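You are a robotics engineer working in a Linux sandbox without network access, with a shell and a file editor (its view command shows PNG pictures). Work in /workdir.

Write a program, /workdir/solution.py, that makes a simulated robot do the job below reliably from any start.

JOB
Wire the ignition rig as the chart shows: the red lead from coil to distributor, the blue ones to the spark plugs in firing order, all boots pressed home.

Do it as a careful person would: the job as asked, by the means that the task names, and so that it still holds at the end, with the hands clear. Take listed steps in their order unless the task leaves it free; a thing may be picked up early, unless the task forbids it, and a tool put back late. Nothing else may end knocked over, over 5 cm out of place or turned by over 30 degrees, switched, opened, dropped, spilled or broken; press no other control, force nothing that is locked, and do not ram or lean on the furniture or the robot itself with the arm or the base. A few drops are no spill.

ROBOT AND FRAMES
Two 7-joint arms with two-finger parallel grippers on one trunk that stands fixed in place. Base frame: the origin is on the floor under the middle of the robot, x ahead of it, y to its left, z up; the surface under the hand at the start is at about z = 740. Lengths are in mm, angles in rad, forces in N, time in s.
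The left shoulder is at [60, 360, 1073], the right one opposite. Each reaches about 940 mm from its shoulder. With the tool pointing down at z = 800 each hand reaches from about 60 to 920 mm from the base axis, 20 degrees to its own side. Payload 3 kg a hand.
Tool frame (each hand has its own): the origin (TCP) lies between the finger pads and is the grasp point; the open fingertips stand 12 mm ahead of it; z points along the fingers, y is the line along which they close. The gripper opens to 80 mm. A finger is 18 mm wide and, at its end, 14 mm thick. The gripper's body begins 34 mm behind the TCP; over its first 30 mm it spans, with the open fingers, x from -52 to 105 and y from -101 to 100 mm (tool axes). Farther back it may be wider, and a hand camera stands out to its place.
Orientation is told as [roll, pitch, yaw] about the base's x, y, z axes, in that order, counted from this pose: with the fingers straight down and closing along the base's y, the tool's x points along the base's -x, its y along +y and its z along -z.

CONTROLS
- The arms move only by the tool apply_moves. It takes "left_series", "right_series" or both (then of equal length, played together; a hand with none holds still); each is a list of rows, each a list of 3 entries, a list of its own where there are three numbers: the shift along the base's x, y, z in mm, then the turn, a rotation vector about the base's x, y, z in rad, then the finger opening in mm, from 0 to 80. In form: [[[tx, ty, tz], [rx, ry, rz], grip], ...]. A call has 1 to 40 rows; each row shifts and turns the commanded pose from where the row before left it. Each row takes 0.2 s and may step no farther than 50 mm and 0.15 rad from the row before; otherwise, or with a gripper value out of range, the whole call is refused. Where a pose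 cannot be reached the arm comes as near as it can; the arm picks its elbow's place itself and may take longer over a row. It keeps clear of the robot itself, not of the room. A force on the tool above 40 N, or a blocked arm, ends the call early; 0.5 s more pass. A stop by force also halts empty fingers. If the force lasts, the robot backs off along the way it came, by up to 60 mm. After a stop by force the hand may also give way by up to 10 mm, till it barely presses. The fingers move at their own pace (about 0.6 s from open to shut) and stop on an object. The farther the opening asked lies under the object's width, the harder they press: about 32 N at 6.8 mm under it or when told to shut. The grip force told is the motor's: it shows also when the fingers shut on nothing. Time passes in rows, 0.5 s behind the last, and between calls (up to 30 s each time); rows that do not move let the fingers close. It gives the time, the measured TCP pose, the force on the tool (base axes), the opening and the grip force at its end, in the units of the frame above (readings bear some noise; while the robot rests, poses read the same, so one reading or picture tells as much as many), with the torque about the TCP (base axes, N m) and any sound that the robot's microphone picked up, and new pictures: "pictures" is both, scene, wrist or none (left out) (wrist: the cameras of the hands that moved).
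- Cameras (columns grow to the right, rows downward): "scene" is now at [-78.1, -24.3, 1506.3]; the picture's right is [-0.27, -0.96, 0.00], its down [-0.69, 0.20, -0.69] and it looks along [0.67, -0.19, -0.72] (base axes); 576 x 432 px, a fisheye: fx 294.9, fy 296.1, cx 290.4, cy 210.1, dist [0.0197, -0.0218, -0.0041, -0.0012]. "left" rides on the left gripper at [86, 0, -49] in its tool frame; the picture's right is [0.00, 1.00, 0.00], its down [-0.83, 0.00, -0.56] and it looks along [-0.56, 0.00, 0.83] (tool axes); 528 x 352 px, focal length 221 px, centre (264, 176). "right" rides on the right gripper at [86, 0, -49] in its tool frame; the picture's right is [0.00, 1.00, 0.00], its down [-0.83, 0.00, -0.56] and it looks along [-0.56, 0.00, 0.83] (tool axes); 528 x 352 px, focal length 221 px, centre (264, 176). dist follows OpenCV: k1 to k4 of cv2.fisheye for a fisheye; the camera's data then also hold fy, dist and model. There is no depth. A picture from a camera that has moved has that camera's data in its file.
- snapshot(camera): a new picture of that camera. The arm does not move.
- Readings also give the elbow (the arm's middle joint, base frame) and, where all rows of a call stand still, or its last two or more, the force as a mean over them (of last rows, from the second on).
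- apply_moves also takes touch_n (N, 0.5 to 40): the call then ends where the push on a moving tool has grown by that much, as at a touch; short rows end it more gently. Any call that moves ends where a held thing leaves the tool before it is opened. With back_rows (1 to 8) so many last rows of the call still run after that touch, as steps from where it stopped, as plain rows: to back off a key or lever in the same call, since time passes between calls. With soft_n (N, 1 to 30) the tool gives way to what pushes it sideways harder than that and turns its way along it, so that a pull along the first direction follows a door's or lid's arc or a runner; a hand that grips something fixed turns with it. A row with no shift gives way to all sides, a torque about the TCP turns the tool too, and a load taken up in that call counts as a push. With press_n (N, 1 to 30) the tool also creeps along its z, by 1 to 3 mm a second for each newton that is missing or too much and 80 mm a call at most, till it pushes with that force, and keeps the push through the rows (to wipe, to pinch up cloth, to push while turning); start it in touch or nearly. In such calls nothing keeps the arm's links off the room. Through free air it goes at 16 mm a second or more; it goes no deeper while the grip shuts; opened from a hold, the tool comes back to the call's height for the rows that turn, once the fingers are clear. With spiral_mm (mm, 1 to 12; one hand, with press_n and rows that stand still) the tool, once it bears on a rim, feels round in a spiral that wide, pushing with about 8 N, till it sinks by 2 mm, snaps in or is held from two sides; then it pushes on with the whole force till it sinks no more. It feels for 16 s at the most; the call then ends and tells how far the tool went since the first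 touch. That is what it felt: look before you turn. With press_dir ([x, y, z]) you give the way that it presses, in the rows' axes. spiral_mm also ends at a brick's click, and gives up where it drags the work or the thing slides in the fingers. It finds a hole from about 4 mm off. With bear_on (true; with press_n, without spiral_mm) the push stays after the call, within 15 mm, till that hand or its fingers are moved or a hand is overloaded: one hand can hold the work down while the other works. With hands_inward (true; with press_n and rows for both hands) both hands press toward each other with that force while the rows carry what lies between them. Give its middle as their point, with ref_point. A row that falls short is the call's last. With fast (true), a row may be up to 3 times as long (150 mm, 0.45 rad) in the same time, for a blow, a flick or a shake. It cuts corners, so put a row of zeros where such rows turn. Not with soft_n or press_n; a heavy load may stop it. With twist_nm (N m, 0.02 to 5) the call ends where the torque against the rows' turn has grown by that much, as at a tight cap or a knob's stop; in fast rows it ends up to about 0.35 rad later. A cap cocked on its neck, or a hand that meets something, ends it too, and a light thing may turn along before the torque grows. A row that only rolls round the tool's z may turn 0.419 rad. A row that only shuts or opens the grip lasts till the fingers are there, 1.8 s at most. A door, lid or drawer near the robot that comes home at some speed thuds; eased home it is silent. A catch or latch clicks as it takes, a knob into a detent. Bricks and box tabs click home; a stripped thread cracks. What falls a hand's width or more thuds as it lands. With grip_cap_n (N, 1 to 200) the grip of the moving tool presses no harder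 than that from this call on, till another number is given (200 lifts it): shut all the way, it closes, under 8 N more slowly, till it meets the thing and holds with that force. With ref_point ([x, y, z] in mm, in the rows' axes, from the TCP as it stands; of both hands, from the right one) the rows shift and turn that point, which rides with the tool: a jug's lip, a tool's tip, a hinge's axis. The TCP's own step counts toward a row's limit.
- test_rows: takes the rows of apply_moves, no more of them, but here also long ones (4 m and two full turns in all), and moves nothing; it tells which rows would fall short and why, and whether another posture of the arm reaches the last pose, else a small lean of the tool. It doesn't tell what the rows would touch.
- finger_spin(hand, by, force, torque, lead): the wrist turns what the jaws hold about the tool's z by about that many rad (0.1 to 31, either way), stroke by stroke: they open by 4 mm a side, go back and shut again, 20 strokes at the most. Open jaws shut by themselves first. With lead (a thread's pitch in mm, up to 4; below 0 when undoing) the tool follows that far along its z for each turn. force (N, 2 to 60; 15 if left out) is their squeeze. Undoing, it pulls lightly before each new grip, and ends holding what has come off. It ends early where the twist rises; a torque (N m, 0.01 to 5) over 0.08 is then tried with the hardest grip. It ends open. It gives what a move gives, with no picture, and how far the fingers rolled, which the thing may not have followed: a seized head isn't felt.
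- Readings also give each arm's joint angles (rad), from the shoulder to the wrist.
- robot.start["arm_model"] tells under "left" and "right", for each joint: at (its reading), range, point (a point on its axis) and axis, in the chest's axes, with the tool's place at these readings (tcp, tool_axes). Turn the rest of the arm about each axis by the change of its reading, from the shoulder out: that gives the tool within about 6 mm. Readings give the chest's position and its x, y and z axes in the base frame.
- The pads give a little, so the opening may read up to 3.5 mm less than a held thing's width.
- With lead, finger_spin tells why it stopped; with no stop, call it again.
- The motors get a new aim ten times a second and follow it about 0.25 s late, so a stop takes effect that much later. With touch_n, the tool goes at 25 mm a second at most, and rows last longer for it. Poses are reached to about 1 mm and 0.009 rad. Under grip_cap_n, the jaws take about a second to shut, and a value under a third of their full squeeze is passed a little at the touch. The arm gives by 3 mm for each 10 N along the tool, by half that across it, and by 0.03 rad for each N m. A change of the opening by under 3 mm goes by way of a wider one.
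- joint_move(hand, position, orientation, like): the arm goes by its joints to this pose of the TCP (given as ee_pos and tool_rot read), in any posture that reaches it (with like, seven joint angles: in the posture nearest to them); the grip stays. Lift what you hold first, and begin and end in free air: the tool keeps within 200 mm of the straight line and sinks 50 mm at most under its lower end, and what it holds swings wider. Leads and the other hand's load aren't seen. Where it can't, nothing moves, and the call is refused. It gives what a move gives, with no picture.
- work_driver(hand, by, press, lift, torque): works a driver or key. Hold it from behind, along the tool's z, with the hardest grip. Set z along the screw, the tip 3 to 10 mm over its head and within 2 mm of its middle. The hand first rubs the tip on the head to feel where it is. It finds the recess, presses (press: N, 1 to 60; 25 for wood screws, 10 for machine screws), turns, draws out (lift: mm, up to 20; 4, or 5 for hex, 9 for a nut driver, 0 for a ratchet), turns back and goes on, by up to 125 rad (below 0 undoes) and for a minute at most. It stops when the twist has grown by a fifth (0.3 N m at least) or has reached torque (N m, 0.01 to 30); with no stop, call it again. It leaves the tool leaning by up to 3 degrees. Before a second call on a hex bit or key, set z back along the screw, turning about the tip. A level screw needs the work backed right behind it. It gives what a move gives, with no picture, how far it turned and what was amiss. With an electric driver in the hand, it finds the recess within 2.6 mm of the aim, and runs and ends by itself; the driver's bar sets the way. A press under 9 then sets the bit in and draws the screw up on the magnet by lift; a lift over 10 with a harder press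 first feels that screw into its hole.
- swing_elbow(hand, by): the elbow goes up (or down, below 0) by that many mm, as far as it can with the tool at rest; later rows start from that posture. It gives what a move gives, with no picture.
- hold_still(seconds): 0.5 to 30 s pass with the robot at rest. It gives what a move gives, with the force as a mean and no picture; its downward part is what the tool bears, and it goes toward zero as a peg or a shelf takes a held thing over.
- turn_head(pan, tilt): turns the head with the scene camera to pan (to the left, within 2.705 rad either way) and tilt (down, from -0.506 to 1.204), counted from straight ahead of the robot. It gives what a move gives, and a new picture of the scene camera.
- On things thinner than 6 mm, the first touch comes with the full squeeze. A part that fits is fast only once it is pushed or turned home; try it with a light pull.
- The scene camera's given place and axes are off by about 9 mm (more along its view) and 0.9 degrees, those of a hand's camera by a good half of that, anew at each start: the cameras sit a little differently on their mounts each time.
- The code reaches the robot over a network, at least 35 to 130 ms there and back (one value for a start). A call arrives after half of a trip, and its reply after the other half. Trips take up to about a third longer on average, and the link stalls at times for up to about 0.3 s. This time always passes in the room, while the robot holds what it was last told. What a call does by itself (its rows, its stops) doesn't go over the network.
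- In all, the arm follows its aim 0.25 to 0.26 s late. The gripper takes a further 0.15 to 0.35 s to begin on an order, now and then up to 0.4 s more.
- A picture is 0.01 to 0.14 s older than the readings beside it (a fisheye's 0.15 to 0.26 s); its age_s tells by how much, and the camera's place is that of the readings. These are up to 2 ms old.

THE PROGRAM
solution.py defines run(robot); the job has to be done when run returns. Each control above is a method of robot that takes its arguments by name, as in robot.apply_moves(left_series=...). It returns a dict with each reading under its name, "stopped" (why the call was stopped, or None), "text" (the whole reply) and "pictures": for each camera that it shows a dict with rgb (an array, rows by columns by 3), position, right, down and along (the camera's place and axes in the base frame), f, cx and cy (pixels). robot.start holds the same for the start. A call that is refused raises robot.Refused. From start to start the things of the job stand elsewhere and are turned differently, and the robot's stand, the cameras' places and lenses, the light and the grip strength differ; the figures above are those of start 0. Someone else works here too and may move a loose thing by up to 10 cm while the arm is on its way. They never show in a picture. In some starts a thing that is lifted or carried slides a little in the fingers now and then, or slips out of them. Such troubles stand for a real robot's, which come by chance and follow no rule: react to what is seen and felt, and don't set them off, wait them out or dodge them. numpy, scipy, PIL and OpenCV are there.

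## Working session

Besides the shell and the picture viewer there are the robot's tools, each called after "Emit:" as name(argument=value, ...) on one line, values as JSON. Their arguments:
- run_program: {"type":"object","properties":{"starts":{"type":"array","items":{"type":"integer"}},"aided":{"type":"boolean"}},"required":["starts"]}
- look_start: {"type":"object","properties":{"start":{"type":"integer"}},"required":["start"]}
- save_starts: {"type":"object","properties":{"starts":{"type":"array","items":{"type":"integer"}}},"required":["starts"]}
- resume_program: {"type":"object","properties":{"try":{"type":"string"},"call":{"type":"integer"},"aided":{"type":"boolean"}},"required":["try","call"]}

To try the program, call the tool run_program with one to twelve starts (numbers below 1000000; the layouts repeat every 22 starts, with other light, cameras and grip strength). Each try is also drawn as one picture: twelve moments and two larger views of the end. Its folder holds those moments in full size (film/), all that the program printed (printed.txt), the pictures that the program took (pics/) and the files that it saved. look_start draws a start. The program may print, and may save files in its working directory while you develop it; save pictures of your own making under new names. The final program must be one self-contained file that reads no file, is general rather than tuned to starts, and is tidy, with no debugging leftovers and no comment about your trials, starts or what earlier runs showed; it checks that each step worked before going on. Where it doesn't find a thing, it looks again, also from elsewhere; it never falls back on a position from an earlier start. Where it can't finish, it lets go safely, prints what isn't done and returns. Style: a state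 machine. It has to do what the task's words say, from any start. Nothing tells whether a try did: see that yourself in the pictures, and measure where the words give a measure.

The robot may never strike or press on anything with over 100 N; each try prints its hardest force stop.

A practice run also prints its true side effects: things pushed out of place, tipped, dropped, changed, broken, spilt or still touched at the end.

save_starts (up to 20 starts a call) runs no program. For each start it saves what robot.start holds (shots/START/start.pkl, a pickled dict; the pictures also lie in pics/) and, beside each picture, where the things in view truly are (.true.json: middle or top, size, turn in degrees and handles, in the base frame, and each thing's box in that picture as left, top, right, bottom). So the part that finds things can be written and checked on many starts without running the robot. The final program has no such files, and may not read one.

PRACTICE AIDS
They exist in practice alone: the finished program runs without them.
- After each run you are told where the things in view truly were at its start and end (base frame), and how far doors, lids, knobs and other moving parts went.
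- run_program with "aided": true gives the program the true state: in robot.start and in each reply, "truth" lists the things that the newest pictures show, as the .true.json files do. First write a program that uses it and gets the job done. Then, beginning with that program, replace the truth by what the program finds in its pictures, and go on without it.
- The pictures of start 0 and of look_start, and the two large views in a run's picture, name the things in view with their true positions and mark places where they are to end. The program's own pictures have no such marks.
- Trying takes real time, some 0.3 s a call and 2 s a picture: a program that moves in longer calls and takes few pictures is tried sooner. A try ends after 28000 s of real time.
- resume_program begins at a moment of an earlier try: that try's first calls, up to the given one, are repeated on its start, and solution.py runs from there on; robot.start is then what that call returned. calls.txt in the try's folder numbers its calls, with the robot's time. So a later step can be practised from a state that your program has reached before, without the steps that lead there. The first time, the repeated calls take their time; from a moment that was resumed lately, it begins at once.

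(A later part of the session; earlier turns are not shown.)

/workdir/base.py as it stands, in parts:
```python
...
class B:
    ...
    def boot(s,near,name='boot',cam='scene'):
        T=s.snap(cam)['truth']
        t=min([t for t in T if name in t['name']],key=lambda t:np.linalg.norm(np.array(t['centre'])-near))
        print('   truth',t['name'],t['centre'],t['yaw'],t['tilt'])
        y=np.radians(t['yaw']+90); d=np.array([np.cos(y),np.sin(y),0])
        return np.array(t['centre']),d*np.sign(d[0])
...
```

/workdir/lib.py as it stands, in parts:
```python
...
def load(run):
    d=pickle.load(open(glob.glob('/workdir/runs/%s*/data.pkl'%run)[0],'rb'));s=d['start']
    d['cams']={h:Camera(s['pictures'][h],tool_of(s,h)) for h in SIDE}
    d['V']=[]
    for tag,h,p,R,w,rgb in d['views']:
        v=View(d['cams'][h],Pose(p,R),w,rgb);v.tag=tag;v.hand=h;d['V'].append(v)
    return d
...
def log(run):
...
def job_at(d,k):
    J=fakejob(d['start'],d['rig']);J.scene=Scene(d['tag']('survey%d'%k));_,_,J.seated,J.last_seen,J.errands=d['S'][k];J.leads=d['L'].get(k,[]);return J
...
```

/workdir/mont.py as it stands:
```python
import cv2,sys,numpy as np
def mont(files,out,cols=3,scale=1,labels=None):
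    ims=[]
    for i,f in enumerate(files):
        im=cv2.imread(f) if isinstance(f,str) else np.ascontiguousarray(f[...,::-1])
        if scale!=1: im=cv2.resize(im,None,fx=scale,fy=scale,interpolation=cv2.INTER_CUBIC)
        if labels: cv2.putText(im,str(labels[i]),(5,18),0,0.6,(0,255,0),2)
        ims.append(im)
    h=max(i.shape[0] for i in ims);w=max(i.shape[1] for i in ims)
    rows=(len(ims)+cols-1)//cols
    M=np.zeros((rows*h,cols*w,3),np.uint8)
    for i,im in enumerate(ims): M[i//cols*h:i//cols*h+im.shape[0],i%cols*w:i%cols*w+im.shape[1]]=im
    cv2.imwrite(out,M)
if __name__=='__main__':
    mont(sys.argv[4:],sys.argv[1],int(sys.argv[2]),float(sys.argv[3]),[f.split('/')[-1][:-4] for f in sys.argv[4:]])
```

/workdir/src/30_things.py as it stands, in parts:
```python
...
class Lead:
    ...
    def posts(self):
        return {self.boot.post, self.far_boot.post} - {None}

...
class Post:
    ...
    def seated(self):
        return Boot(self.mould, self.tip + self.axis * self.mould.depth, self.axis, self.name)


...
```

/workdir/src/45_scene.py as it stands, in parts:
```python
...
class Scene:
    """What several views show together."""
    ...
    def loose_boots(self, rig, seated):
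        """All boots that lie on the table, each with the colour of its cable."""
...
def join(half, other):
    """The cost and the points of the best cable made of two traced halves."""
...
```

```bash
cd /workdir && for s in 0 1 9; do echo ---- $s; grep -v "true-held\|hang" runs/020_start$s/log.txt | cut -c1-230; done
```

```text
---- 0
rig [ 657.2 -209.6  739. ] 0.2
  S0 #51 t95 views 9 cpu 4 r 18,-215,10@-26--9,-275,10@-21R | b -110,96,9@10--92,46,9@12R | b -110,-55,9@-27--114,-87,10@-16R | b -104,246,11@14--98,226,12@-17L | b -49,399,9@20--21,338,10@18R
E1 aside by cable  left lean 0.05 back 43 cost 2.3 from [-146, 238, 14] to [-31, 548, 18] cpu 1
     #82 force left [-1.3, 2.0, 12.8] [-146, 238, 20]
     #83 force left [-2.8, 5.9, 16.4] [-146, 239, 20]
     #97 force left [0.4, 1.2, 5.9] [-30, 548, 20]
  S1 #102 t165 views 9 cpu 3 r -9,-276,10@-22-18,-216,10@-23L | b -109,96,9@10--92,46,10@12R | b -48,399,9@20--21,338,10@19R | b -109,-54,9@-28--114,-87,10@-16R | b -12,611,11@53-18,571,10@20L
E2 aside  left lean 0.35 back 0 cost 0.0 from [-109, 96, 17] to [-131, 230, 18] cpu 1
  S2 #155 t232 views 9 cpu 3 r 19,-216,10@-21--9,-275,10@-22R | b -49,399,9@20--21,338,10@20R | b -130,230,8@-4--156,120,10@-26R | b -86,-65,9@-73--114,-86,10@-65R | b -12,611,9@51-18,571,10@21L
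E3 aside  left lean 0.35 back 0 cost 0.0 from [-130, 230, 17] to [-22, 510, 18] cpu 1
  S3 #209 t302 views 9 cpu 4 r -9,-275,10@-22-18,-215,10@-25L | b -86,-64,9@-74--114,-85,10@-63R | b -49,399,9@19--22,338,10@19R | b -20,512,10@41-45,416,10@22R | b -12,611,10@53-19,571,10@21L
E4 aside by cable  left lean 0.35 back 91 cost 3.1 from [-112, 23, 16] to [-221, 221, 18] cpu 1
     #257 force left [1.1, 0.3, 5.7] [-221, 220, 22]
  S4 #263 t371 views 9 cpu 4 r -7,-276,10@-26-19,-216,10@-23L | b -49,399,9@19--21,338,10@19R | b -20,512,10@41-44,415,10@23R | b -12,611,11@53-18,571,10@21L | b -143,218,9@23--132,185,10@-14L
E5 aside  right lean 0.35 back 0 cost 1.5 from [-9, -275, 17] to [-77, -328, 18] cpu 1
  S5 #317 t440 views 9 cpu 3 r -100,-177,10@28--76,-326,10@-8R | b -49,399,9@20--21,338,9@19R | b -21,512,10@40-44,416,10@21R | b -12,611,11@53-19,571,10@19L | b -142,218,9@23--133,185,10@-12L
E6 aside  right lean 0.72 back 0 cost 0.5 from [-102, -178, 18] to [-59, -260, 18] cpu 4
  S6 #376 t525 views 9 cpu 4 r -57,-260,10@-17--100,-369,10@-32R | b -49,399,9@21--21,339,10@19R | b -21,512,10@40-45,416,10@21R | b -12,611,9@52-19,571,10@20L | b -143,218,9@23--132,185,10@-11L
E7 seat coil right lean 0.35 back 0 cost 0.0 from [-58, -259, 17] to [-73, -121, 53] cpu 0
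     #428 apply_moves heard=snap stopped=
  S7 #434 t600 views 9 cpu 4 r coil--181,-279,10@-63 | b -49,399,9@19--21,338,10@20R | b -20,512,10@40-44,415,10@23R | b -12,610,10@52-18,571,10@19L | b -143,218,9@24--132,185,10@-14L
E8 seat centre right lean 0.72 back 0 cost 0.0 from [-182, -277, 18] to [0, -7, 149] cpu 0
     #477 apply_moves heard=snap stopped=
  S8 #482 t669 views 9 cpu 4 b -20,512,10@40-45,416,10@20R | b -49,399,9@20--22,338,10@18R | b -12,611,11@52-19,571,10@19L | b -141,218,9@25--133,185,10@-11L
E9 seat plug 2 left lean 0.35 back 0 cost 0.0 from [-20, 512, 17] to [-91, 228, 52] cpu 1
     #533 apply_moves heard=snap stopped=
  S9 #538 t741 views 9 cpu 3 b plug 2--250,74,10@-76 | b -141,220,9@26--132,185,10@-12L | b -12,611,11@53-18,571,10@20L | b -49,399,9@20--21,338,9@18R
E10 seat plug 4 left lean 0.35 back 0 cost 0.0 from [-49, 399, 17] to [-90, 136, 53] cpu 0
seat: the boot does not go home on the plug 4
  S10 #602 t826 views 9 cpu 3 b -46,399,9@16--28,320,10@7R | b -141,219,9@27--133,185,10@-10L | b -12,611,11@54-18,571,10@19L | b plug 2--243,73,10@-76
E11 seat plug 4 left lean 0.35 back 0 cost 0.0 from [-46, 399, 17] to [-90, 136, 53] cpu 1
     #653 apply_moves heard=snap stopped=
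  S11 #658 t902 views 9 cpu 3 b plug 2--244,72,10@-75 | b plug 4--237,-35,10@-82 | b -142,218,9@26--132,185,10@-12L | b -11,611,9@52-19,571,10@19L
E12 seat plug 3 left lean 0.35 back 0 cost 0.0 from [-11, 611, 17] to [-91, 182, 53] cpu 1
     #712 apply_moves heard=snap stopped=
survey: only 4 leads are in sight
survey: only 4 leads are in sight
survey: only 4 leads are in sight
survey: only 4 leads are in sight
Not done: plug 1 to the near left tower; plug 3 to the far left tower; plug 4 to the far right tower; plug 2 to the near right tower
sim 1291 real 1334 cpu 102 setbacks 5 errands 12
---- 1
rig [ 607.  -109.7  739.6] 0.02
  S0 #51 t97 views 9 cpu 4 r -73,-268,9@-35--49,-220,9@-36L | b -108,-26,8@26--77,-78,10@25R | b -215,324,8@23--182,267,9@22R | b -189,159,9@19--160,75,9@12R | b -53,140,8@-18--67,75,9@-19R
E1 aside  left lean 0.35 back 0 cost 0.0 from [-215, 324, 16] to [-20, 630, 18] cpu 1
carry: the left arm finds no way to [587. 520. 758.]
  S1 #107 t177 views 9 cpu 5 r -49,-220,9@-35--74,-268,9@-36R | b -108,-27,8@26--77,-78,10@25R | b -188,155,9@16--160,75,9@11R | b -54,140,8@-17--68,75,9@-16R | b -215,321,8@10--233,168,11@-21R
E2 aside  left lean 0.35 back 0 cost 0.0 from [-215, 321, 16] to [-20, 630, 18] cpu 1
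carry: the left arm finds no way to [587. 520. 758.]
  S2 #163 t259 views 9 cpu 6 r -49,-221,9@-34--73,-268,10@-37R | b -108,-27,9@25--77,-79,10@24R | b -188,155,9@17--160,75,9@12R | b -54,140,8@-17--67,75,9@-19R | b -218,321,8@-11--297,187,9@-36R
E3 aside by cable  left lean 0.05 back 103 cost 3.3 from [-287, 126, 15] to [-114, 586, 18] cpu 1
  S3 #216 t330 views 9 cpu 4 r -73,-268,10@-35--48,-221,9@-34L | b -54,140,8@-17--68,75,9@-17R | b -108,-27,9@26--78,-79,9@26R | b -21,633,14@26--2,618,9@41R | b -218,321,8@-11--297,189,9@-39R
E4 aside  left lean 0.72 back 0 cost 0.5 from [-218, 321, 16] to [-20, 525, 18] cpu 2
carry: joint_move was refused: it found no way there; nothing moved
  S4 #263 t402 views 9 cpu 5 r -73,-268,10@-37--49,-220,9@-37L | b -54,140,8@-17--69,75,9@-17R | b -108,-26,9@26--77,-78,10@24R | b -21,633,8@27--2,618,10@40R | b -219,324,8@-21--282,223,9@-37R
E5 aside by cable  left lean 0.35 back 43 cost 2.3 from [-95, 153, 15] to [-59, 507, 18] cpu 2
  S5 #314 t472 views 9 cpu 5 r -49,-220,9@-37--73,-268,10@-37R | b -22,525,9@22--7,507,9@33R | b -108,-27,8@26--77,-79,10@26R | b -21,633,8@27--3,618,10@41R | b -219,324,8@-21--282,222,9@-39R
E6 aside  left lean 0.05 back 0 cost 1.0 from [-219, 324, 16] to [-130, 350, 18] cpu 2
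  S6 #365 t541 views 9 cpu 4 r -49,-220,9@-37--73,-268,9@-35R | b -131,348,8@-1--146,239,9@-22R | b -22,525,8@22--7,507,9@33R | b -108,-27,8@26--77,-79,9@24R | b -21,633,8@26--3,618,10@41R
E7 aside  left lean 0.35 back 0 cost 0.0 from [-131, 348, 16] to [-130, 350, 18] cpu 1
  S7 #415 t608 views 9 cpu 3 r -48,-221,9@-36--73,-268,9@-35R | b -21,525,8@21--7,507,9@33R | b -131,349,8@1--137,240,9@-19R | b -108,-26,8@25--77,-78,9@25R | b -21,633,8@28--2,618,10@41R
E8 aside  left lean 0.35 back 0 cost 0.0 from [-131, 349, 16] to [-130, 350, 18] cpu 1
  S8 #465 t673 views 9 cpu 4 r -73,-268,9@-35--50,-220,9@-35L | b -131,347,8@1--137,241,9@-18R | b -21,525,8@22--6,507,9@33R | b -108,-26,9@25--77,-78,11@24R | b -21,633,8@26--2,618,9@40R
E9 aside  left lean 0.72 back 0 cost 0.5 from [-108, -26, 16] to [-60, 420, 18] cpu 1
  S9 #518 t742 views 9 cpu 3 r -74,-261,9@-52--44,-229,9@-55L | b -131,347,8@1--137,240,9@-18R | b -59,418,8@15--46,300,9@-5R | b -21,633,8@26--2,618,9@41R | b -21,525,8@22--7,507,9@32R
E10 aside  right lean 0.05 back 0 cost 1.0 from [-45, -228, 17] to [-60, -260, 18] cpu 1
  S10 #569 t807 views 9 cpu 3 r -162,-371,10@-60--57,-262,9@-29L | b -59,418,8@16--46,301,9@-4R | b -131,347,8@1--137,241,9@-20R | b -20,525,9@22--7,507,9@33R | b -21,633,8@26--2,618,9@40R
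E11 seat coil right lean 0.35 back 0 cost 0.0 from [-59, -261, 17] to [-73, -121, 53] cpu 0
     #618 apply_moves heard=snap stopped=
  S11 #623 t880 views 9 cpu 4 r coil--182,-270,10@-64 | b -130,347,8@2--137,240,9@-17R | b -59,418,8@15--45,301,9@-5R | b -21,633,8@26--2,618,9@41R | b -20,525,8@22--6,507,9@33R
E12 seat centre right lean 0.72 back 0 cost 0.0 from [-183, -269, 17] to [0, -7, 149] cpu 0
     #664 force right [4.3, -1.0, 3.8] [-10, -14, 133]
seat: the boot does not go home on the centre
     #672 force right [3.7, -2.8, 20.1] [-182, -269, 26]
recover: the lead is caught on something
Not done: coil to the centre tower; plug 1 to the near left tower; plug 3 to the far left tower; plug 4 to the far right tower; plug 2 to the near right tower
sim 943 real 1236 cpu 73 setbacks 5 errands 12
---- 9
rig [656.9 -59.6 739.7] 0.06
  S0 #50 t95 views 9 cpu 3 r -60,-161,9@14--43,-225,9@14R | b -179,26,8@-46--211,6,9@-77L | b -102,-33,8@-1--98,-99,9@-3R | b -124,221,8@12--104,162,9@10R | b -73,339,8@-15--83,273,9@-15R
E1 aside  left lean 0.72 back 0 cost 0.5 from [-102, -33, 16] to [-21, 630, 18] cpu 1
  S1 #102 t166 views 9 cpu 3 r -60,-161,9@15--43,-225,9@14R | b -74,339,8@-14--83,273,9@-16R | b -22,629,10@22-6,526,9@5R | b -179,26,8@-45--211,6,9@-77L | b -124,221,8@12--104,163,9@11R
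E2 aside  left lean 0.35 back 0 cost 0.0 from [-74, 339, 16] to [-61, 465, 18] cpu 1
  S2 #155 t233 views 9 cpu 3 r -42,-224,9@13--60,-161,9@15L | b -22,628,10@22-6,526,9@4R | b -60,463,8@19--36,354,9@-1R | b -124,221,9@13--104,162,9@10R | b -180,27,8@-45--211,6,9@-77L
E3 aside  left lean 0.35 back 0 cost 0.0 from [-124, 221, 16] to [-130, 290, 18] cpu 1
  S3 #208 t298 views 9 cpu 4 r -60,-161,9@15--43,-225,9@14R | b -194,18,8@-112--243,21,9@-104R | b -131,290,8@-0--151,182,11@-19R | b -60,462,8@19--36,354,9@-0R | b -22,629,9@22-5,526,9@4R
E4 aside  left lean 0.35 back 0 cost 0.0 from [-131, 290, 16] to [-61, 630, 18] cpu 1
     #254 force left [-2.5, -0.2, 8.0] [-60, 629, 22]
carry: the lead is caught on something
  S4 #264 t372 views 9 cpu 3 r -60,-161,9@16--44,-225,9@13R | b -21,628,10@21-6,526,9@5R | b -196,10,8@-122--244,24,9@-114R | b -60,462,9@19--36,354,9@0R | b -133,289,8@-5--141,232,9@-7R
E5 aside  left lean 0.72 back 0 cost 0.5 from [-196, 10, 16] to [-61, 630, 18] cpu 2
carry: the left arm finds no way to [596. 570. 758.]
     #314 apply_moves heard=thud stopped=None
  S5 #317 t467 views 15 cpu 7 r -44,-225,9@16--60,-161,9@15L | b -132,289,8@-6--142,235,9@-4R | b -60,462,8@19--36,354,9@-0R | b -18,587,8@-18--23,520,19@-14R | b -21,627,9@19--54,604,75@-5L
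E6 seat coil right lean 0.35 back 0 cost 0.0 from [-62, -162, 17] to [-73, -121, 53] cpu 0
     #383 apply_moves heard=snap stopped=
  S6 #388 t564 views 15 cpu 8 r coil--196,-279,9@-68 | b -60,463,8@19--35,354,9@-0R | b -132,289,8@-5--142,235,9@-4R | b -18,588,8@-19--23,521,18@-11R | b -21,626,16@22--25,519,25@-21R
E7 seat centre right lean 0.72 back 0 cost 0.0 from [-196, -277, 17] to [0, -7, 149] cpu 0
     #439 joint_move heard=None stopped=stopped (right hand): the held thing left the tool; the commanded pose
carry: stopped (right hand): the held thing left the tool; the commanded pose is now the measured one
  S7 #443 t642 views 15 cpu 8 r coil--155,-260,9@-55 | b -60,463,9@19--36,354,9@-0R | b -132,289,8@-6--142,235,9@-4R | b -21,627,9@19--23,520,17@-12R | b -19,588,11@-17--24,519,24@-20R
E8 seat centre right lean 0.72 back 0 cost 0.0 from [-157, -258, 17] to [0, -7, 149] cpu 0
     #501 apply_moves heard=snap stopped=
  S8 #506 t736 views 15 cpu 8 b -132,289,8@-6--142,235,9@-4R | b -60,463,8@19--36,354,9@0R | b -21,627,15@21--23,520,18@-14R | b -18,588,9@-18--25,520,24@-19R
E9 seat plug 2 left lean 0.35 back 0 cost 0.0 from [-132, 289, 16] to [-90, 228, 53] cpu 0
     #574 apply_moves heard=snap stopped=
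  S9 #579 t834 views 15 cpu 7 b -60,463,9@19--35,354,9@0R | b -20,588,12@-17--23,521,18@-6R | b plug 2--448,184,-104@-150 | b -21,626,16@21--25,519,24@-21R
E10 seat plug 4 left lean 0.35 back 0 cost 0.0 from [-60, 463, 16] to [-90, 136, 53] cpu 1
     #645 apply_moves heard=snap stopped=
  S10 #649 t935 views 15 cpu 6 b plug 4--213,-23,9@-71 | b -21,627,9@19--23,520,18@-12R | b plug 2--447,181,-103@-145 | b -19,588,10@-18--23,520,21@-19R
E11 aside  left lean 0.72 back 0 cost 0.6 from [-19, 588, 17] to [-61, 465, 18] cpu 5
carry: the left arm finds no way to [596. 405. 758.]
  S11 #726 t1050 views 15 cpu 7 b plug 4--213,-23,9@-71 | b -29,583,11@-52--164,521,10@-73R | b -21,627,8@19-6,528,9@9R | b plug 2--448,183,-104@-152
E12 aside  left lean 0.72 back 0 cost 0.5 from [-29, 583, 18] to [-61, 465, 18] cpu 6
carry: joint_move was refused: it found no way there; nothing moved
     #783 apply_moves heard=thud, thud stopped=None
Not done: plug 1 to the near left tower; plug 3 to the far left tower; plug 4 to the far right tower; plug 2 to the near right tower
sim 1089 real 1151 cpu 98 setbacks 5 errands 12
```

```bash
cd /workdir && cat > t1.py <<'E'
from lib import *
d=log('020_start4');C=d['C']
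for k in (15,19):
  print(k)
  for l in d['L'][k]:
    if k==19 or l.colour=='blue': print(l.colour,l.boot.post,l.far_boot.post,(l.path[::9]-C).round().astype(int).tolist())
V=d['tag']('survey19')
ims=[cv2.resize(V[i].rgb,None,fx=1.4,fy=1.4) for i in (0,1,3)]+[cv2.resize(d['tag']('survey15')[1].rgb,None,fx=1.4,fy=1.4)]
mont(ims,'v/a.png',2)
E
python3 t1.py; which gcc cc g++ clang tcc; grep hang runs/020_start{0,9,1}/log.txt | cut -c1-150 | awk '{print $1,$(NF-2),$(NF-1),$NF}' | sed 's/runs.020_//;s/.log.txt//' | paste - - - -
```

```text
15
blue plug 1 None [[-72, 276, 44], [-125, 280, 37], [-175, 298, 27], [-219, 326, 17], [-269, 337, 5], [-297, 293, 3], [-296, 239, 5], [-286, 186, 9], [-277, 133, 14]]
blue plug 2 None [[-72, 229, 44], [-125, 236, 37], [-174, 257, 27], [-217, 286, 16], [-267, 289, 5], [-279, 240, 6], [-255, 191, 4], [-228, 145, 3], [-205, 96, 7]]
blue plug 3 None [[-72, 183, 45], [-125, 191, 38], [-172, 215, 30], [-213, 250, 24], [-260, 266, 17], [-289, 225, 10], [-283, 171, 4], [-272, 119, 7], [-257, 67, 7]]
blue plug 4 None [[-72, 137, 45], [-125, 145, 37], [-172, 169, 28], [-215, 201, 21], [-263, 205, 9], [-276, 155, 6], [-253, 106, 4], [-230, 57, 4], [-215, 6, 8]]
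19
red coil centre [[-59, -120, 45], [-108, -101, 53], [-132, -60, 77], [-151, -16, 102], [-181, 0, 138], [-169, -30, 159], [-118, -21, 163], [-69, -1, 173], [-18, 5, 166]]
blue plug 1 near left [[-72, 275, 43], [-120, 254, 56], [-148, 220, 87], [-168, 189, 126], [-172, 155, 165], [-147, 115, 189], [-109, 77, 194], [-66, 44, 189], [-29, 24, 156]]
blue plug 4 far right [[-72, 137, 44], [-123, 126, 55], [-155, 100, 89], [-175, 67, 127], [-167, 24, 151], [-117, 12, 159], [-65, 16, 173], [-14, 5, 180], [19, -19, 156]]
blue plug 3 far left [[-72, 183, 44], [-122, 168, 54], [-150, 141, 91], [-168, 115, 134], [-163, 89, 177], [-121, 66, 197], [-71, 46, 194], [-21, 28, 189], [18, 23, 156]]
blue plug 2 None [[-72, 229, 45], [-125, 236, 36], [-173, 257, 26], [-217, 287, 15], [-266, 289, 6], [-277, 240, 4], [-253, 192, 5], [-227, 145, 4], [-205, 96, 8]]
start0: [-9, 31, -354]]	start0: [-98, -63, -330]]	start0: [-86, -78, -322]]	start0: [-17, -3, -280]]
start0: [-62, 27, -355]]	start0: [25, -28, -385]]	start0: [-80, -68, -355]]	start0: [-102, -25, -337]]
start0: [-74, -96, -350]]	start0: [-96, -90, -352]]	start0: runs/020_start0/log.txt: hang []	start9: [-134, -122, -314]]
start9: [-77, -58, -328]]	start9: [-127, -91, -328]]	start9: [-118, -95, -324]]	start9: [-97, -80, -359]]
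start9: [-118, -117, -336]]	start9: [-116, -103, -320]]	start9: [-76, -133, -292]]	start9: [-62, -49, -356]]
start1: [-59, -46, -337]]	start1: [-112, -83, -329]]	start1: [-29, 32, -277]]	start1: [-20, -16, -315]]
start1: [-102, -85, -322]]	start1: [-106, -72, -332]]	start1: [-107, -72, -333]]	start1: [-126, -95, -328]]
start1: [-36, -42, -344]]	start1: [-78, -52, -352]]		which: no gcc in (/usr/local/sbin:/usr/local/bin:/usr/sbin:/usr/bin:/sbin:/bin)
which: no cc in (/usr/local/sbin:/usr/local/bin:/usr/sbin:/usr/bin:/sbin:/bin)
which: no g++ in (/usr/local/sbin:/usr/local/bin:/usr/sbin:/usr/bin:/sbin:/bin)
which: no clang in (/usr/local/sbin:/usr/local/bin:/usr/sbin:/usr/bin:/sbin:/bin)
which: no tcc in (/usr/local/sbin:/usr/local/bin:/usr/sbin:/usr/bin:/sbin:/bin)
```

View /workdir/v/a.png

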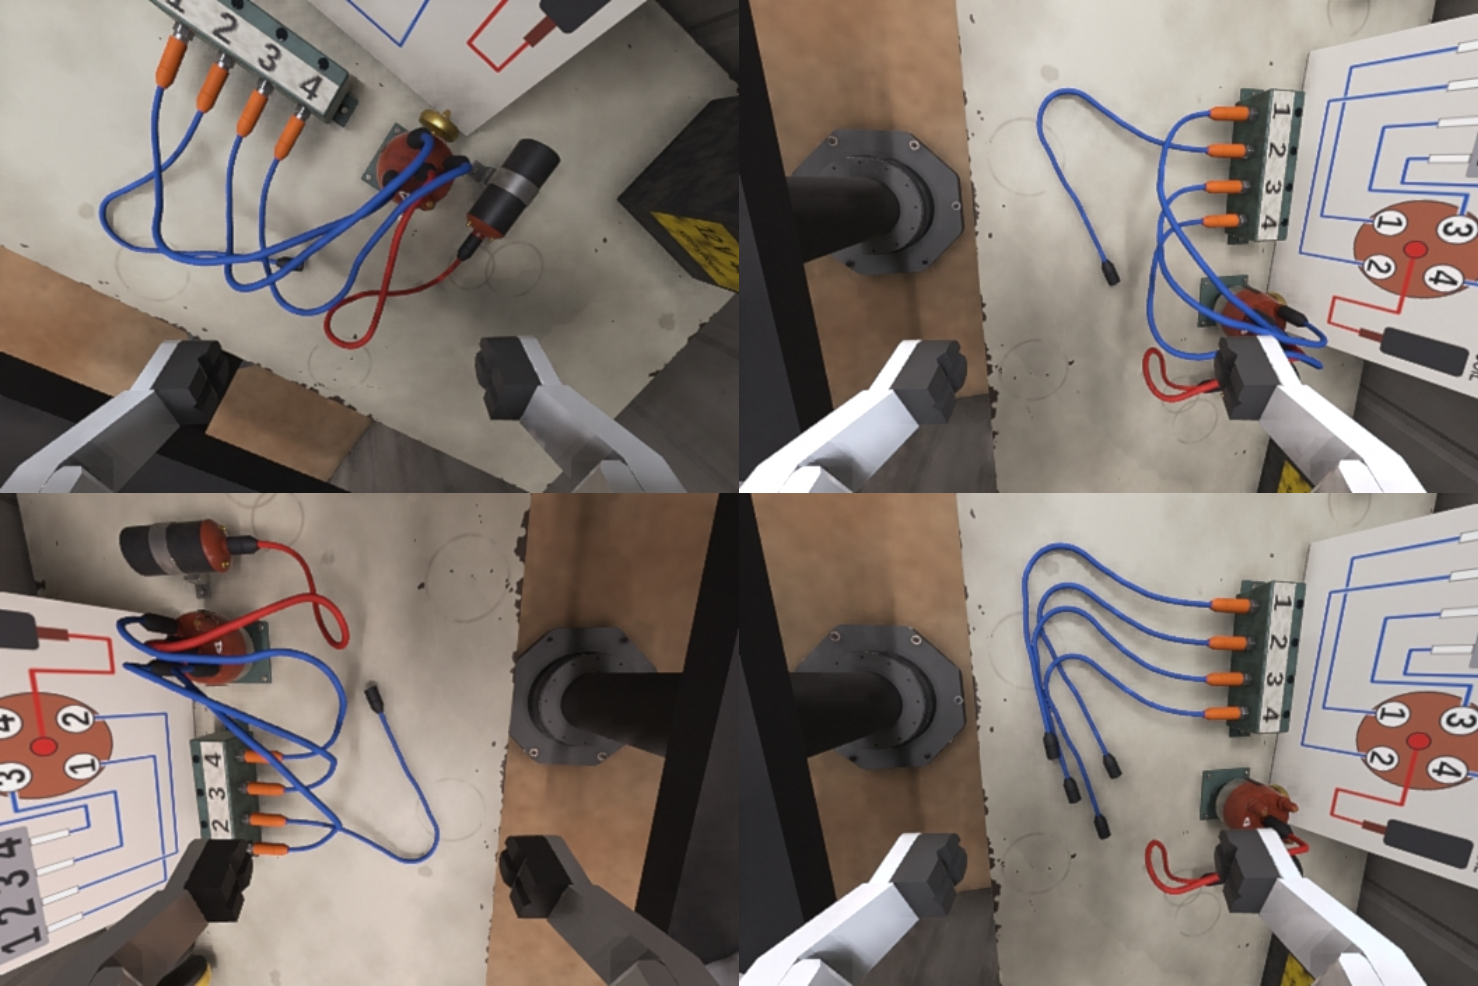

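```bash
cd /workdir && grep -A4 "^E10\|^E12" runs/020_start0/log.txt | cut -c1-170; grep -A4 "^E12" runs/020_start1/log.txt| cut -c1-170; grep -h "carried" runs/020_start*/log.txt runs/019_start*/log.txt | python3 -c "
import sys,re
n=0
for l in sys.stdin:
    n+=1;v=list(map(float,re.search(r'\[(.*)\]',l).group(1).split()));t=re.search(r'tilt (\d+) vs (\d+)',l)
    if max(map(abs,v))>1.6 or abs(int(t.group(1))-int(t.group(2)))>4: print(l.rstrip())
print(n)"; grep -h "^carry\|^seat\|^grasp\|^release\|^recover\|^survey\|^choose\|view left" runs/020_start*/log.txt | cut -c1-90 | sed 's/\[.*//' | sort | uniq -c
cat > t1.py <<'E'
from lib import *
d=log('020_start0');C=d['C']
V=d['tag']('survey12')
e=log('020_start4')
z=lambda v:cv2.resize(v.rgb,None,fx=1.4,fy=1.4)
ims=[z(V[1]),z(d['tag']('carried12')[0]),z(e['tag']('carried16')[0]),z(e['tag']('survey16')[0])]
mont(ims,'v/a.png',2)
E
python3 t1.py
```

```text
E10 seat plug 4 left lean 0.35 back 0 cost 0.0 from [-49, 399, 17] to [-90, 136, 53] cpu 0
    gripped w 16.1 true-held [ 0.7 -0.3  0.4] tilt 90 vs 89
    hang [[-117, -59, -374], [-120, -43, -380], [-119, -32, -382], [-74, -98, -350], [-74, -96, -350]]
    carried w 16.1 true-held [ 0.6 -0.4  0.5] tilt 97 vs 90
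seat: the boot does not go home on the plug 4
--
E12 seat plug 3 left lean 0.35 back 0 cost 0.0 from [-11, 611, 17] to [-91, 182, 53] cpu 1
    gripped w 16.2 true-held [ 0.3 -0.4  0.1] tilt 97 vs 80
    hang []
    carried w 16.2 true-held [-0.7  0.2 -0.3] tilt 92 vs 90
     #712 apply_moves heard=snap stopped=
E12 seat centre right lean 0.72 back 0 cost 0.0 from [-183, -269, 17] to [0, -7, 149] cpu 0
    gripped w 17.6 true-held [-0.2  0.3 -1. ] tilt 91 vs 90
    carried w 17.9 true-held [6.1 0.4 3.1] tilt 77 vs 0
     #664 force right [4.3, -1.0, 3.8] [-10, -14, 133]
seat: the boot does not go home on the centre
    carried w 18.1 true-held [-1.3  0.4  0.3] tilt 95 vs 90
    carried w 16.1 true-held [ 0.6 -0.4  0.5] tilt 97 vs 90
    carried w 17.9 true-held [6.1 0.4 3.1] tilt 77 vs 0
    carried w 17.4 true-held [-1.7  0.1  2.6] tilt 4 vs 0
    carried w 18.2 true-held [-1.2  0.2 -1.4] tilt 100 vs 90
    carried w 18.4 true-held [-0.5 -0.4 -0.9] tilt 5 vs 0
81
      3 carry: joint_move was refused: it found no way there; nothing moved
      4 carry: stopped (left hand): the held thing left the tool; the commanded pose is now the me
      1 carry: stopped (right hand): the held thing left the tool; the commanded pose is now the m
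      3 carry: the lead is caught on something
      6 carry: the left arm finds no way to 
      1 grasp: the fingers stand 0.1 mm apart, not 18
      1 recover: stopped (left hand): the force on the tool passed its limit at 40 N (the readings
      1 recover: the lead is caught on something
      1 release: stopped (left hand): the force on the tool passed its limit at 45 N (the readings
      1 seat: the boot does not go home on the centre
      1 seat: the boot does not go home on the plug 4
      4 survey: only 4 leads are in sightgrep: runs/019_start*/log.txt: No such file or directory
```

View /workdir/v/a.png

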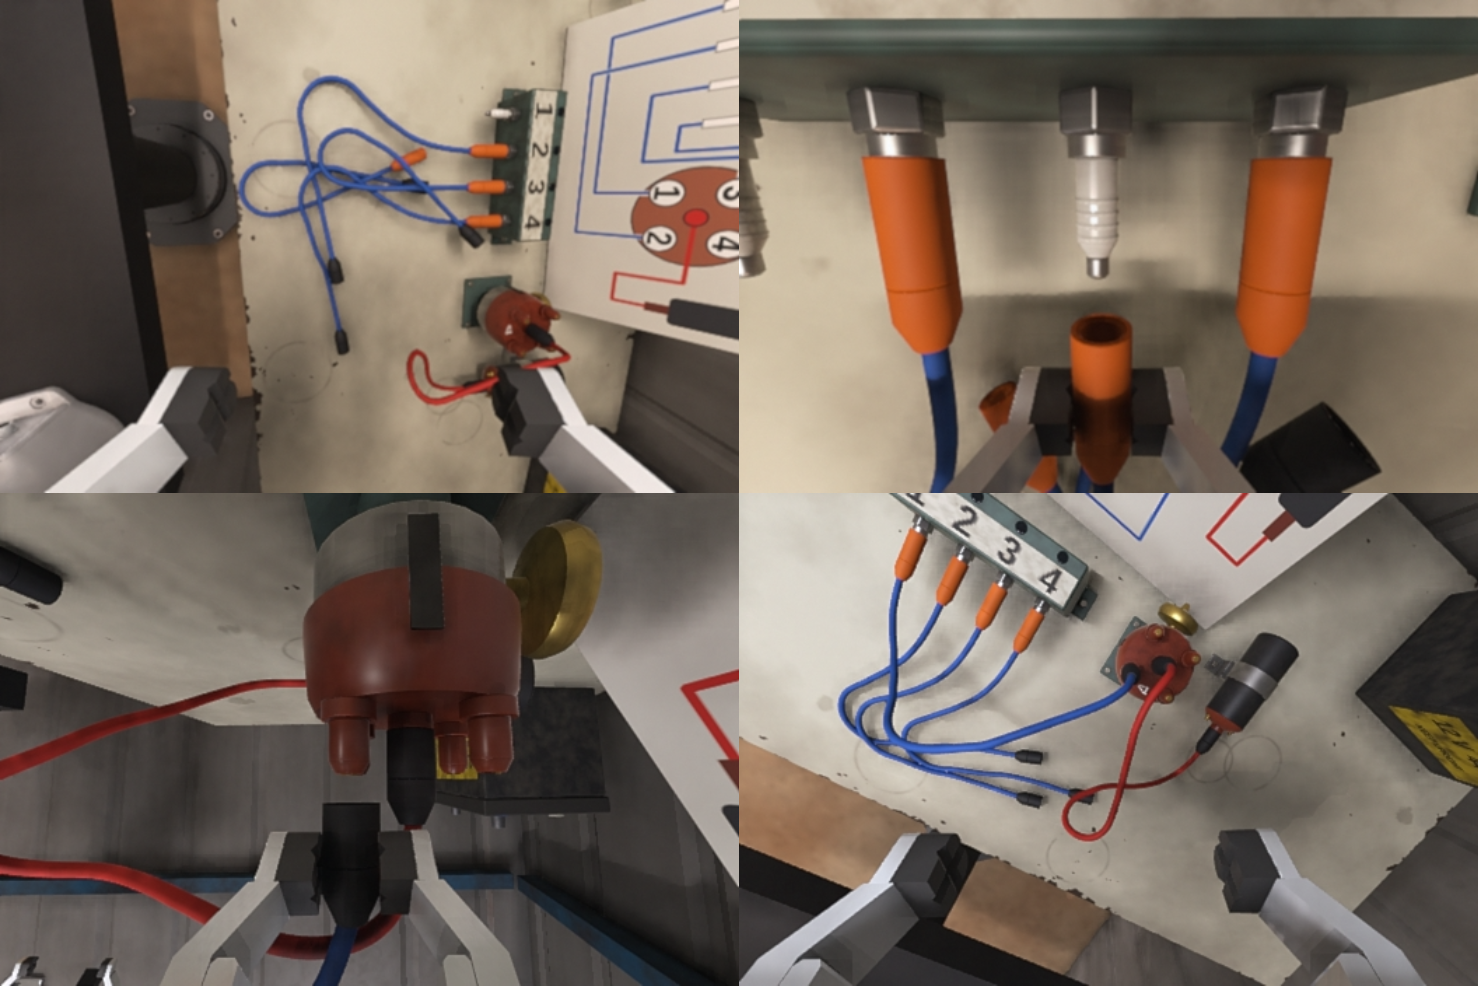

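```bash
cd /workdir; ls runs/020_start0/ runs | tr '\n' ' ' | cut -c1-900; echo; sed -n 586,596p runs/020_start0/calls.txt | cut -c1-400; for s in 5 7 12; do echo ---- $s; grep -v "true-held\|hang" runs/020_start$s/log.txt | grep -B4 -A1 "left the tool; the commanded pose is\|caught\|grasp:" | cut -c1-190 | grep -v "^  S" ; done
```

```text
runs: 002_start0 004_start0 005_start0 006_start0 007_start0 007_start1 007_start4 008_start2 009_start2 010_start2 011_start2 012_start2 013_start2 014_start2 015_start2 016_start3 016_start8 017_start2 018_start2 019_start3 019_start8 020_start0 020_start1 020_start12 020_start2 020_start4 020_start5 020_start7 020_start9  runs/020_start0/: calls.txt film film.png log.pkl log.txt pics printed.txt solution.py 

586 768.0 s joint_move
587 769.3 s joint_move
588 769.4 s snapshot
589 770.2 s joint_move
590 775.3 s apply_moves
591 776.9 s apply_moves
592 778.5 s joint_move
593 780.4 s joint_move
594 781.7 s joint_move
595 783.5 s joint_move
596 785.0 s joint_move
---- 5
E1 aside  left lean 0.35 back 0 cost 0.0 from [-137, -29, 16] to [-22, 630, 18] cpu 1
E2 aside  left lean 0.35 back 0 cost 0.0 from [-143, 103, 16] to [-61, 465, 18] cpu 1
     #143 joint_move heard=thud stopped=stopped (left hand): the held thing left the tool; the commanded pose 
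carry: stopped (left hand): the held thing left the tool; the commanded pose is now the measured one
--
E6 seat plug 2 left lean 0.35 back 0 cost 0.0 from [-61, 464, 16] to [-91, 228, 53] cpu 0
     #379 joint_move heard=thud stopped=None
     #380 joint_move heard=None stopped=stopped (left hand): the held thing left the tool; the commanded pose 
carry: stopped (left hand): the held thing left the tool; the commanded pose is now the measured one
--
E11 aside by cable  left lean 0.05 back 43 cost 2.3 from [-61, 511, 14] to [-60, 507, 18] cpu 1
E12 aside by cable  left lean 0.05 back 55 cost 2.5 from [-70, 509, 14] to [-71, 502, 18] cpu 1
     #726 force left [-2.5, 0.9, 9.1] [-70, 501, 19]
carry: the lead is caught on something
---- 7
E9 seat coil right lean 0.35 back 0 cost 3.9 from [-112, -255, 17] to [-73, -121, 53] cpu 0
     #535 apply_moves heard=snap stopped=
E10 seat centre right lean 0.72 back 0 cost 5.7 from [-60, -90, 54] to [0, -7, 149] cpu 0
grasp: the fingers stand 0.1 mm apart, not 18
--
E13 seat plug 2 left lean 0.35 back 0 cost 0.0 from [-129, 309, 16] to [-90, 229, 53] cpu 0
     #733 joint_move heard=thud stopped=None
     #734 joint_move heard=None stopped=stopped (left hand): the held thing left the tool; the commanded pose 
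carry: stopped (left hand): the held thing left the tool; the commanded pose is now the measured one
---- 12
     #764 force left [-2.7, 0.3, 7.1] [-59, 612, 19]
E14 aside by cable  left lean 0.05 back 43 cost 2.3 from [-61, 618, 17] to [-59, 612, 18] cpu 1
     #818 force left [-2.9, -0.5, 7.5] [-59, 612, 19]
carry: the lead is caught on something
```

```bash
cd /workdir && cat > t2.py <<'E'
import json,glob,numpy as np
for s in range(22):
    T={}
    for f in glob.glob('shots/%d/pics/*.true.json'%s):
        j=json.load(open(f)); j=j if isinstance(j,list) else j.get('things',j)
        for t in j: T[(t['name'],tuple(t.get('centre',t.get('top',[0]))))]=t
    caps={0:(657,-209),1:(607,-109),10:(607,-109),13:(607,-109),16:(607,-109),2:(607,-59),6:(607,-59),15:(607,-59),3:(707,-9),4:(757,-109),14:(757,-109),5:(707,-159),7:(707,-159),8:(757,-209),9:(657,-59),20:(657,-59),11:(657,-9),12:(707,-109),17:(707,-109),18:(707,-109),19:(707,-59),21:(657,-109)}
    c=caps[s]
    B=sorted([t for t in T.values() if 'boot' in t['name']],key=lambda t:t['centre'][1])
    print(s,' '.join('%s%d,%d@%d'%('O' if 'orange' in t['name'] else 'k',t['centre'][0]-c[0],t['centre'][1]-c[1],(t['yaw'])%180-90) for t in B))
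E
python3 t2.py
```

```text
0 k-8,-277@-24 k19,-217@-24 k-114,-88@-16 O-111,-54@-28 k-93,45@13 O-110,95@9 k-98,225@-18 O-103,246@13 k-22,337@19 O-49,397@19
1 k-74,-267@-32 k-50,-220@-34 k-77,-78@26 O-108,-27@25 k-160,75@12 k-67,75@-18 O-54,140@-18 O-189,159@19 k-183,267@23 O-215,325@23
2 k-27,-249@18 k-47,-186@18 k-89,-90@-1 O-94,-24@-1 k-148,37@0 O-154,103@0 k-83,160@0 O-90,226@0 k-188,290@-37 O-154,347@-37
3 k-157,-180@30 k-191,-123@30 k-79,-66@5 O-92,-1@5 k-117,69@-1 O-122,135@-1 k-122,203@-2 k-213,264@14 O-126,269@-1 O-235,327@14
4 k-85,-241@25 k-113,-181@25 k-117,-87@4 O-129,-22@4 k-98,57@9 O-116,121@9 k-194,149@-21 O-177,213@-21 k1,344@-31 O29,404@-31
5 k-76,-203@28 k-107,-145@28 k-119,-92@11 O-139,-29@11 k-136,37@-1 O-142,103@-1 k-100,167@-44 O-78,199@-52 k-71,328@7 O-77,363@-3
6 k-75,-247@-34 k-36,-184@-30 k-73,-65@41 O-131,-17@46 k-139,37@-12 O-132,103@-12 k-135,167@4 O-146,232@4 k-91,340@26 O-127,396@26
7 k-112,-256@-26 k-102,-221@5 k-92,-61@23 O-124,-9@23 k-217,26@-27 k-39,92@19 O-63,142@17 O-187,145@-7 k-123,279@3 O-133,345@3
8 k-29,-275@-29 k2,-217@-29 k-107,-61@-14 O-98,5@-14 k-200,66@3 k-123,73@-20 O-108,128@-21 O-218,155@14 k-19,335@32 O-60,387@32
9 k-43,-225@14 k-59,-161@14 k-98,-99@-1 O-104,-33@-1 k-212,5@-78 O-181,26@-45 k-104,162@10 O-123,221@12 k-84,273@-15 O-74,338@-15
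10 k-106,-224@-23 k-96,-197@8 k-90,-76@-6 O-82,-29@-11 k-133,34@-2 O-138,100@-2 k-136,179@18 O-163,239@18 k-79,293@-2 O-84,360@-2
11 k-29,-190@30 k-61,-132@30 k-78,-84@8 O-93,-20@8 k-122,34@-6 O-125,83@-8 k-35,103@0 O-75,232@24 k-168,301@6 O-183,366@6
12 k-52,-206@15 k-69,-142@15 k-83,-47@3 O-94,19@3 k-53,93@-1 k-144,144@-33 O-59,159@-3 O-118,209@-31 k-16,332@29 O-57,385@30
13 k-127,-203@17 k-146,-140@17 k-111,-56@11 O-130,7@11 k-90,98@-25 O-68,160@-23 k-156,166@37 O-201,214@37 k-125,271@26 O-160,328@26
14 k-84,-154@-30 k-51,-98@-31 k-115,-78@0 O-123,-12@0 k-130,67@-29 O-91,156@-21 k-56,209@33 O-94,257@36 k-202,338@30 O-217,339@59
15 k-117,-188@-38 k-77,-136@-38 k-151,-86@-26 O-136,-31@-30 k-172,87@23 k-79,117@-10 O-192,136@18 O-75,183@-10 k-131,285@1 O-140,351@1
16 k-157,-196@1 k-167,-151@-7 k-200,-57@-7 O-208,-38@23 k-80,46@-2 k-190,68@14 O-84,112@-2 O-213,130@14 k-40,351@28 O-77,406@28
17 k-14,-168@77 k-47,-152@66 O-70,13@79 k-145,26@-3 k-112,32@71 O-148,93@-3 k-108,151@7 O-122,215@7 k-156,286@-8 O-153,353@-9
18 k-163,-203@5 k-167,-141@5 k-96,-87@7 O-118,-24@7 k-75,44@-23 O-59,108@-22 k-142,184@-22 O-145,234@15 k-59,274@-27 O-34,336@-27
19 k-203,-241@-17 k-187,-199@-24 k-109,-37@25 O-140,17@22 k-55,102@11 k-169,153@21 O-74,165@11 O-199,212@21 k-71,306@15 O-95,368@15
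20 k-152,-206@-28 k-130,-174@-37 k-107,-63@15 O-120,-26@6 k-90,69@26 O-125,125@26 k-96,179@18 O-123,240@18 k-45,350@-21 O-29,414@-21
21 k-98,-232@-40 k-88,-209@-10 k-70,-62@23 O-93,-9@18 k-135,47@12 O-156,110@12 k-130,182@4 O-141,248@4 k-94,318@-15 O-83,383@-15
```

```bash
cd /workdir && for a in "4 746 752" "5 138 143" "5 374 380" "7 728 734" "9 433 439"; do set -- $a; sed -n "$2,$3p" runs/020_start$1/calls.txt | awk '{printf "%s %s %s; ",$1,$2,substr($4,1,5)}'; echo; done; grep -A3 "^E9 " runs/020_start7/log.txt | cut -c1-200;  grep "^  S8\|^  S9\|^  S10\|^  S11\|^E1[01]" runs/020_start7/log.txt | cut -c1-120; grep "^  S[1256] " runs/020_start5/log.txt | cut -c28-220;  grep "^  S1[23] " runs/020_start7/log.txt | cut -c28-220; grep -h "spiral\|felt\|sank\|sunk" runs/01[0-5]*/printed.txt | cut -c1-260 | sort | uniq | head -8
cat > t1.py <<'E'
from lib import *
d=log('020_start0');C=d['C']
V=d['tag']('survey12');print(len(V))
J=job_at(d,12)
for n in (9,15,21):
  J.scene=Scene(V[:n])
  F=J.scene.loose_boots(J.rig,[J.rig.posts[n].seated() for n in J.seated])
  print([(b.mould.colour,c,(b.middle-C).round().tolist()) for b,c in F])
print([(t['name'],(np.array(t['centre'])-C).round().tolist(),t['tilt']) for t in V[1].T if 'boot' in t['name']])
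E
python3 t1.py
```

```text
746 990.6 snaps; 747 991.7 joint; 748 992.6 joint; 749 993.7 apply; 750 993.8 snaps; 751 995.2 joint; 752 996.3 joint; 
138 184.2 snaps; 139 185.2 joint; 140 186.8 joint; 141 188.0 apply; 142 188.1 snaps; 143 190.5 joint; 
374 516.3 snaps; 375 517.4 joint; 376 518.2 joint; 377 519.4 apply; 378 519.4 snaps; 379 521.5 joint; 380 522.2 joint; 
728 960.5 snaps; 729 961.6 joint; 730 962.5 joint; 731 963.6 apply; 732 963.7 snaps; 733 965.8 joint; 734 966.6 joint; 
433 574.8 snaps; 434 576.0 joint; 435 576.8 joint; 436 578.0 apply; 437 578.1 snaps; 438 579.7 joint; 439 580.5 joint; 
E9 seat coil right lean 0.35 back 0 cost 3.9 from [-112, -255, 17] to [-73, -121, 53] cpu 0
    gripped w 18.3 true-held [-1.3 -0.  -2.3] tilt 100 vs 88
    hang []
    carried w 18.2 true-held [-1.2  0.2 -1.4] tilt 100 vs 90
  S8 #484 t651 views 9 cpu 4 r -101,-220,9@7--111,-256,9@-28L | b -97,466,8@18--65,373,9@4R | b -62,142,8@20--38,93,9@21
  S9 #541 t752 views 15 cpu 8 r coil--58,-89,47@30 | b -18,629,11@20-3,514,9@-5R | b -129,309,8@4--136,194,9@-17R | b -9
E10 seat centre right lean 0.72 back 0 cost 5.7 from [-60, -90, 54] to [0, -7, 149] cpu 0
  S10 #598 t817 views 9 cpu 3 r coil--91,-20,10@53 | b -96,466,8@19--66,374,9@5R | b -18,629,12@19-3,513,9@-3R | b -62,1
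E11 draw  right lean 0.35 back 0 cost 4.3 from [-92, -21, 17] to [-98, -261, 23] cpu 0
  S11 #648 t883 views 9 cpu 3 r coil--93,-262,9@-37 | b -97,465,7@19--65,374,9@5R | b -62,142,8@20--38,93,9@21R | b -18,
3 r -107,-146,9@30--75,-203,10@29R | b -21,630,9@23-8,518,9@0R | b -78,363,8@-4--72,329,9@6R | b -143,103,8@-1--136,37,9@-1R | b -78,199,9@-51--100,167,9@-44R
3 r -107,-146,9@29--76,-204,9@30R | b -143,103,8@-1--136,37,9@2R | b -21,630,9@23-8,517,9@2R | b -77,363,8@-2--71,329,9@7R | b -78,199,8@-51--100,168,9@-44R
3 b -22,630,9@22-8,518,9@1R | b -61,464,9@41-17,365,11@26R | b -78,363,9@-4--71,327,9@11R | b -77,200,9@-52--99,168,9@-45R
 8 b -21,630,15@24-8,518,9@-0R | b -77,200,9@-51--99,168,9@-44R | b -37,452,9@33-17,366,11@23R | b -77,363,8@-3--70,331,14@9R
 3 b -18,630,12@19-3,513,9@-2R | b -97,466,8@19--65,374,9@6R | b -129,309,8@4--136,194,9@-17R | b -62,143,8@19--38,93,9@21R
u 3 b -96,465,8@19--65,373,9@7R | b -18,629,8@19-3,513,9@-4R | b -120,301,8@-5--134,194,9@-21R | b -62,142,8@21--38,92,9@22R
    pos [28.3  0.4  0.7] F [-2.2 -1.3 -1.8] stopped in row 5 (left hand): it sank and bears again, or is held from two sides; the commanded pose is now the measured one snap
['time_s: 67.6', "left joints allow a turn about the tool's z of: [1.92, -5.76]", 'the left tool went since the first touch: [27.9, 2.2, -1.7]', 'heard: snap', 'stopped in row 5 (left hand): it sank and bears again, or is held from two sides; the commanded pos
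spiral pos [-1.9  3.5  2.5] F [-0.3  0.  -0.5]  None
84
[('black', 'blue', [-244.0, 72.0, 10.0]), ('black', 'blue', [-237.0, -36.0, 10.0]), ('black', 'blue', [-133.0, 184.0, 10.0])]
[('black', 'blue', [-244.0, 72.0, 10.0]), ('black', 'blue', [-237.0, -36.0, 10.0]), ('black', 'blue', [-133.0, 184.0, 10.0])]
[('black', 'blue', [-244.0, 72.0, 10.0]), ('black', 'blue', [-237.0, -36.0, 10.0]), ('black', 'blue', [-133.0, 184.0, 10.0])]
[('black tower boot', [-238.0, -35.0, 10.0], 90), ('orange plug boot', [-47.0, 137.0, 46.0], 90), ('black tower boot', [-70.0, 121.0, 56.0], 101), ('orange plug boot', [-47.0, 183.0, 46.0], 90), ('black tower boot', [-244.0, 73.0, 12.0], 85), ('orange plug boot', [-47.0, 229.0, 46.0], 90), ('black tower boot', [-132.0, 185.0, 12.0], 103), ('orange plug boot', [-142.0, 219.0, 10.0], 89), ('black tower boot', [-0.0, -0.0, 121.0], 1), ('black tower boot', [-40.0, -119.0, 46.0], 90)]
```

```bash
cd /workdir && ls runs/020_start7/pics | grep "scene.png" | tr '\n' ' ' | cut -c1-1500; echo; ls runs/020_start0/pics | grep "scene.png" | tail -12 | tr '\n' ' '; ls runs/020_start0/pics | wc -l
```

```text
000_scene.png 001_scene.png 1008_scene.png 1009_scene.png 1010_scene.png 1012_scene.png 1013_scene.png 1061_scene.png 1062_scene.png 1063_scene.png 1065_scene.png 1066_scene.png 1116_scene.png 1117_scene.png 1118_scene.png 1120_scene.png 1121_scene.png 113_scene.png 114_scene.png 115_scene.png 117_scene.png 118_scene.png 174_scene.png 175_scene.png 176_scene.png 178_scene.png 179_scene.png 232_scene.png 233_scene.png 234_scene.png 236_scene.png 237_scene.png 289_scene.png 290_scene.png 291_scene.png 293_scene.png 294_scene.png 346_scene.png 347_scene.png 348_scene.png 350_scene.png 351_scene.png 402_scene.png 403_scene.png 404_scene.png 406_scene.png 407_scene.png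 459_scene.png 460_scene.png 461_scene.png 463_scene.png 464_scene.png 514_scene.png 515_scene.png 516_scene.png 518_scene.png 519_scene.png 568_scene.png 569_scene.png 570_scene.png 572_scene.png 573_scene.png 830_scene.png 831_scene.png 832_scene.png 834_scene.png 835_scene.png 889_scene.png 890_scene.png 891_scene.png 893_scene.png 894_scene.png 949_scene.png 950_scene.png 951_scene.png 953_scene.png 954_scene.png 

629_scene.png 630_scene.png 690_scene.png 691_scene.png 692_scene.png 694_scene.png 695_scene.png 750_scene.png 751_scene.png 752_scene.png 754_scene.png 755_scene.png 634
```

```bash
cd /workdir && cat > t1.py <<'E'
from lib import *
R=lambda s,n:cv2.resize(cv2.imread('runs/020_start%d/pics/%d_scene.png'%(s,n))[40:400,60:520,::-1],None,fx=1.5,fy=1.5)
mont([R(7,573),R(0,755),R(0,695),R(7,894)],'v/a.png',2)
E
python3 t1.py
```

```text
(no output)
```

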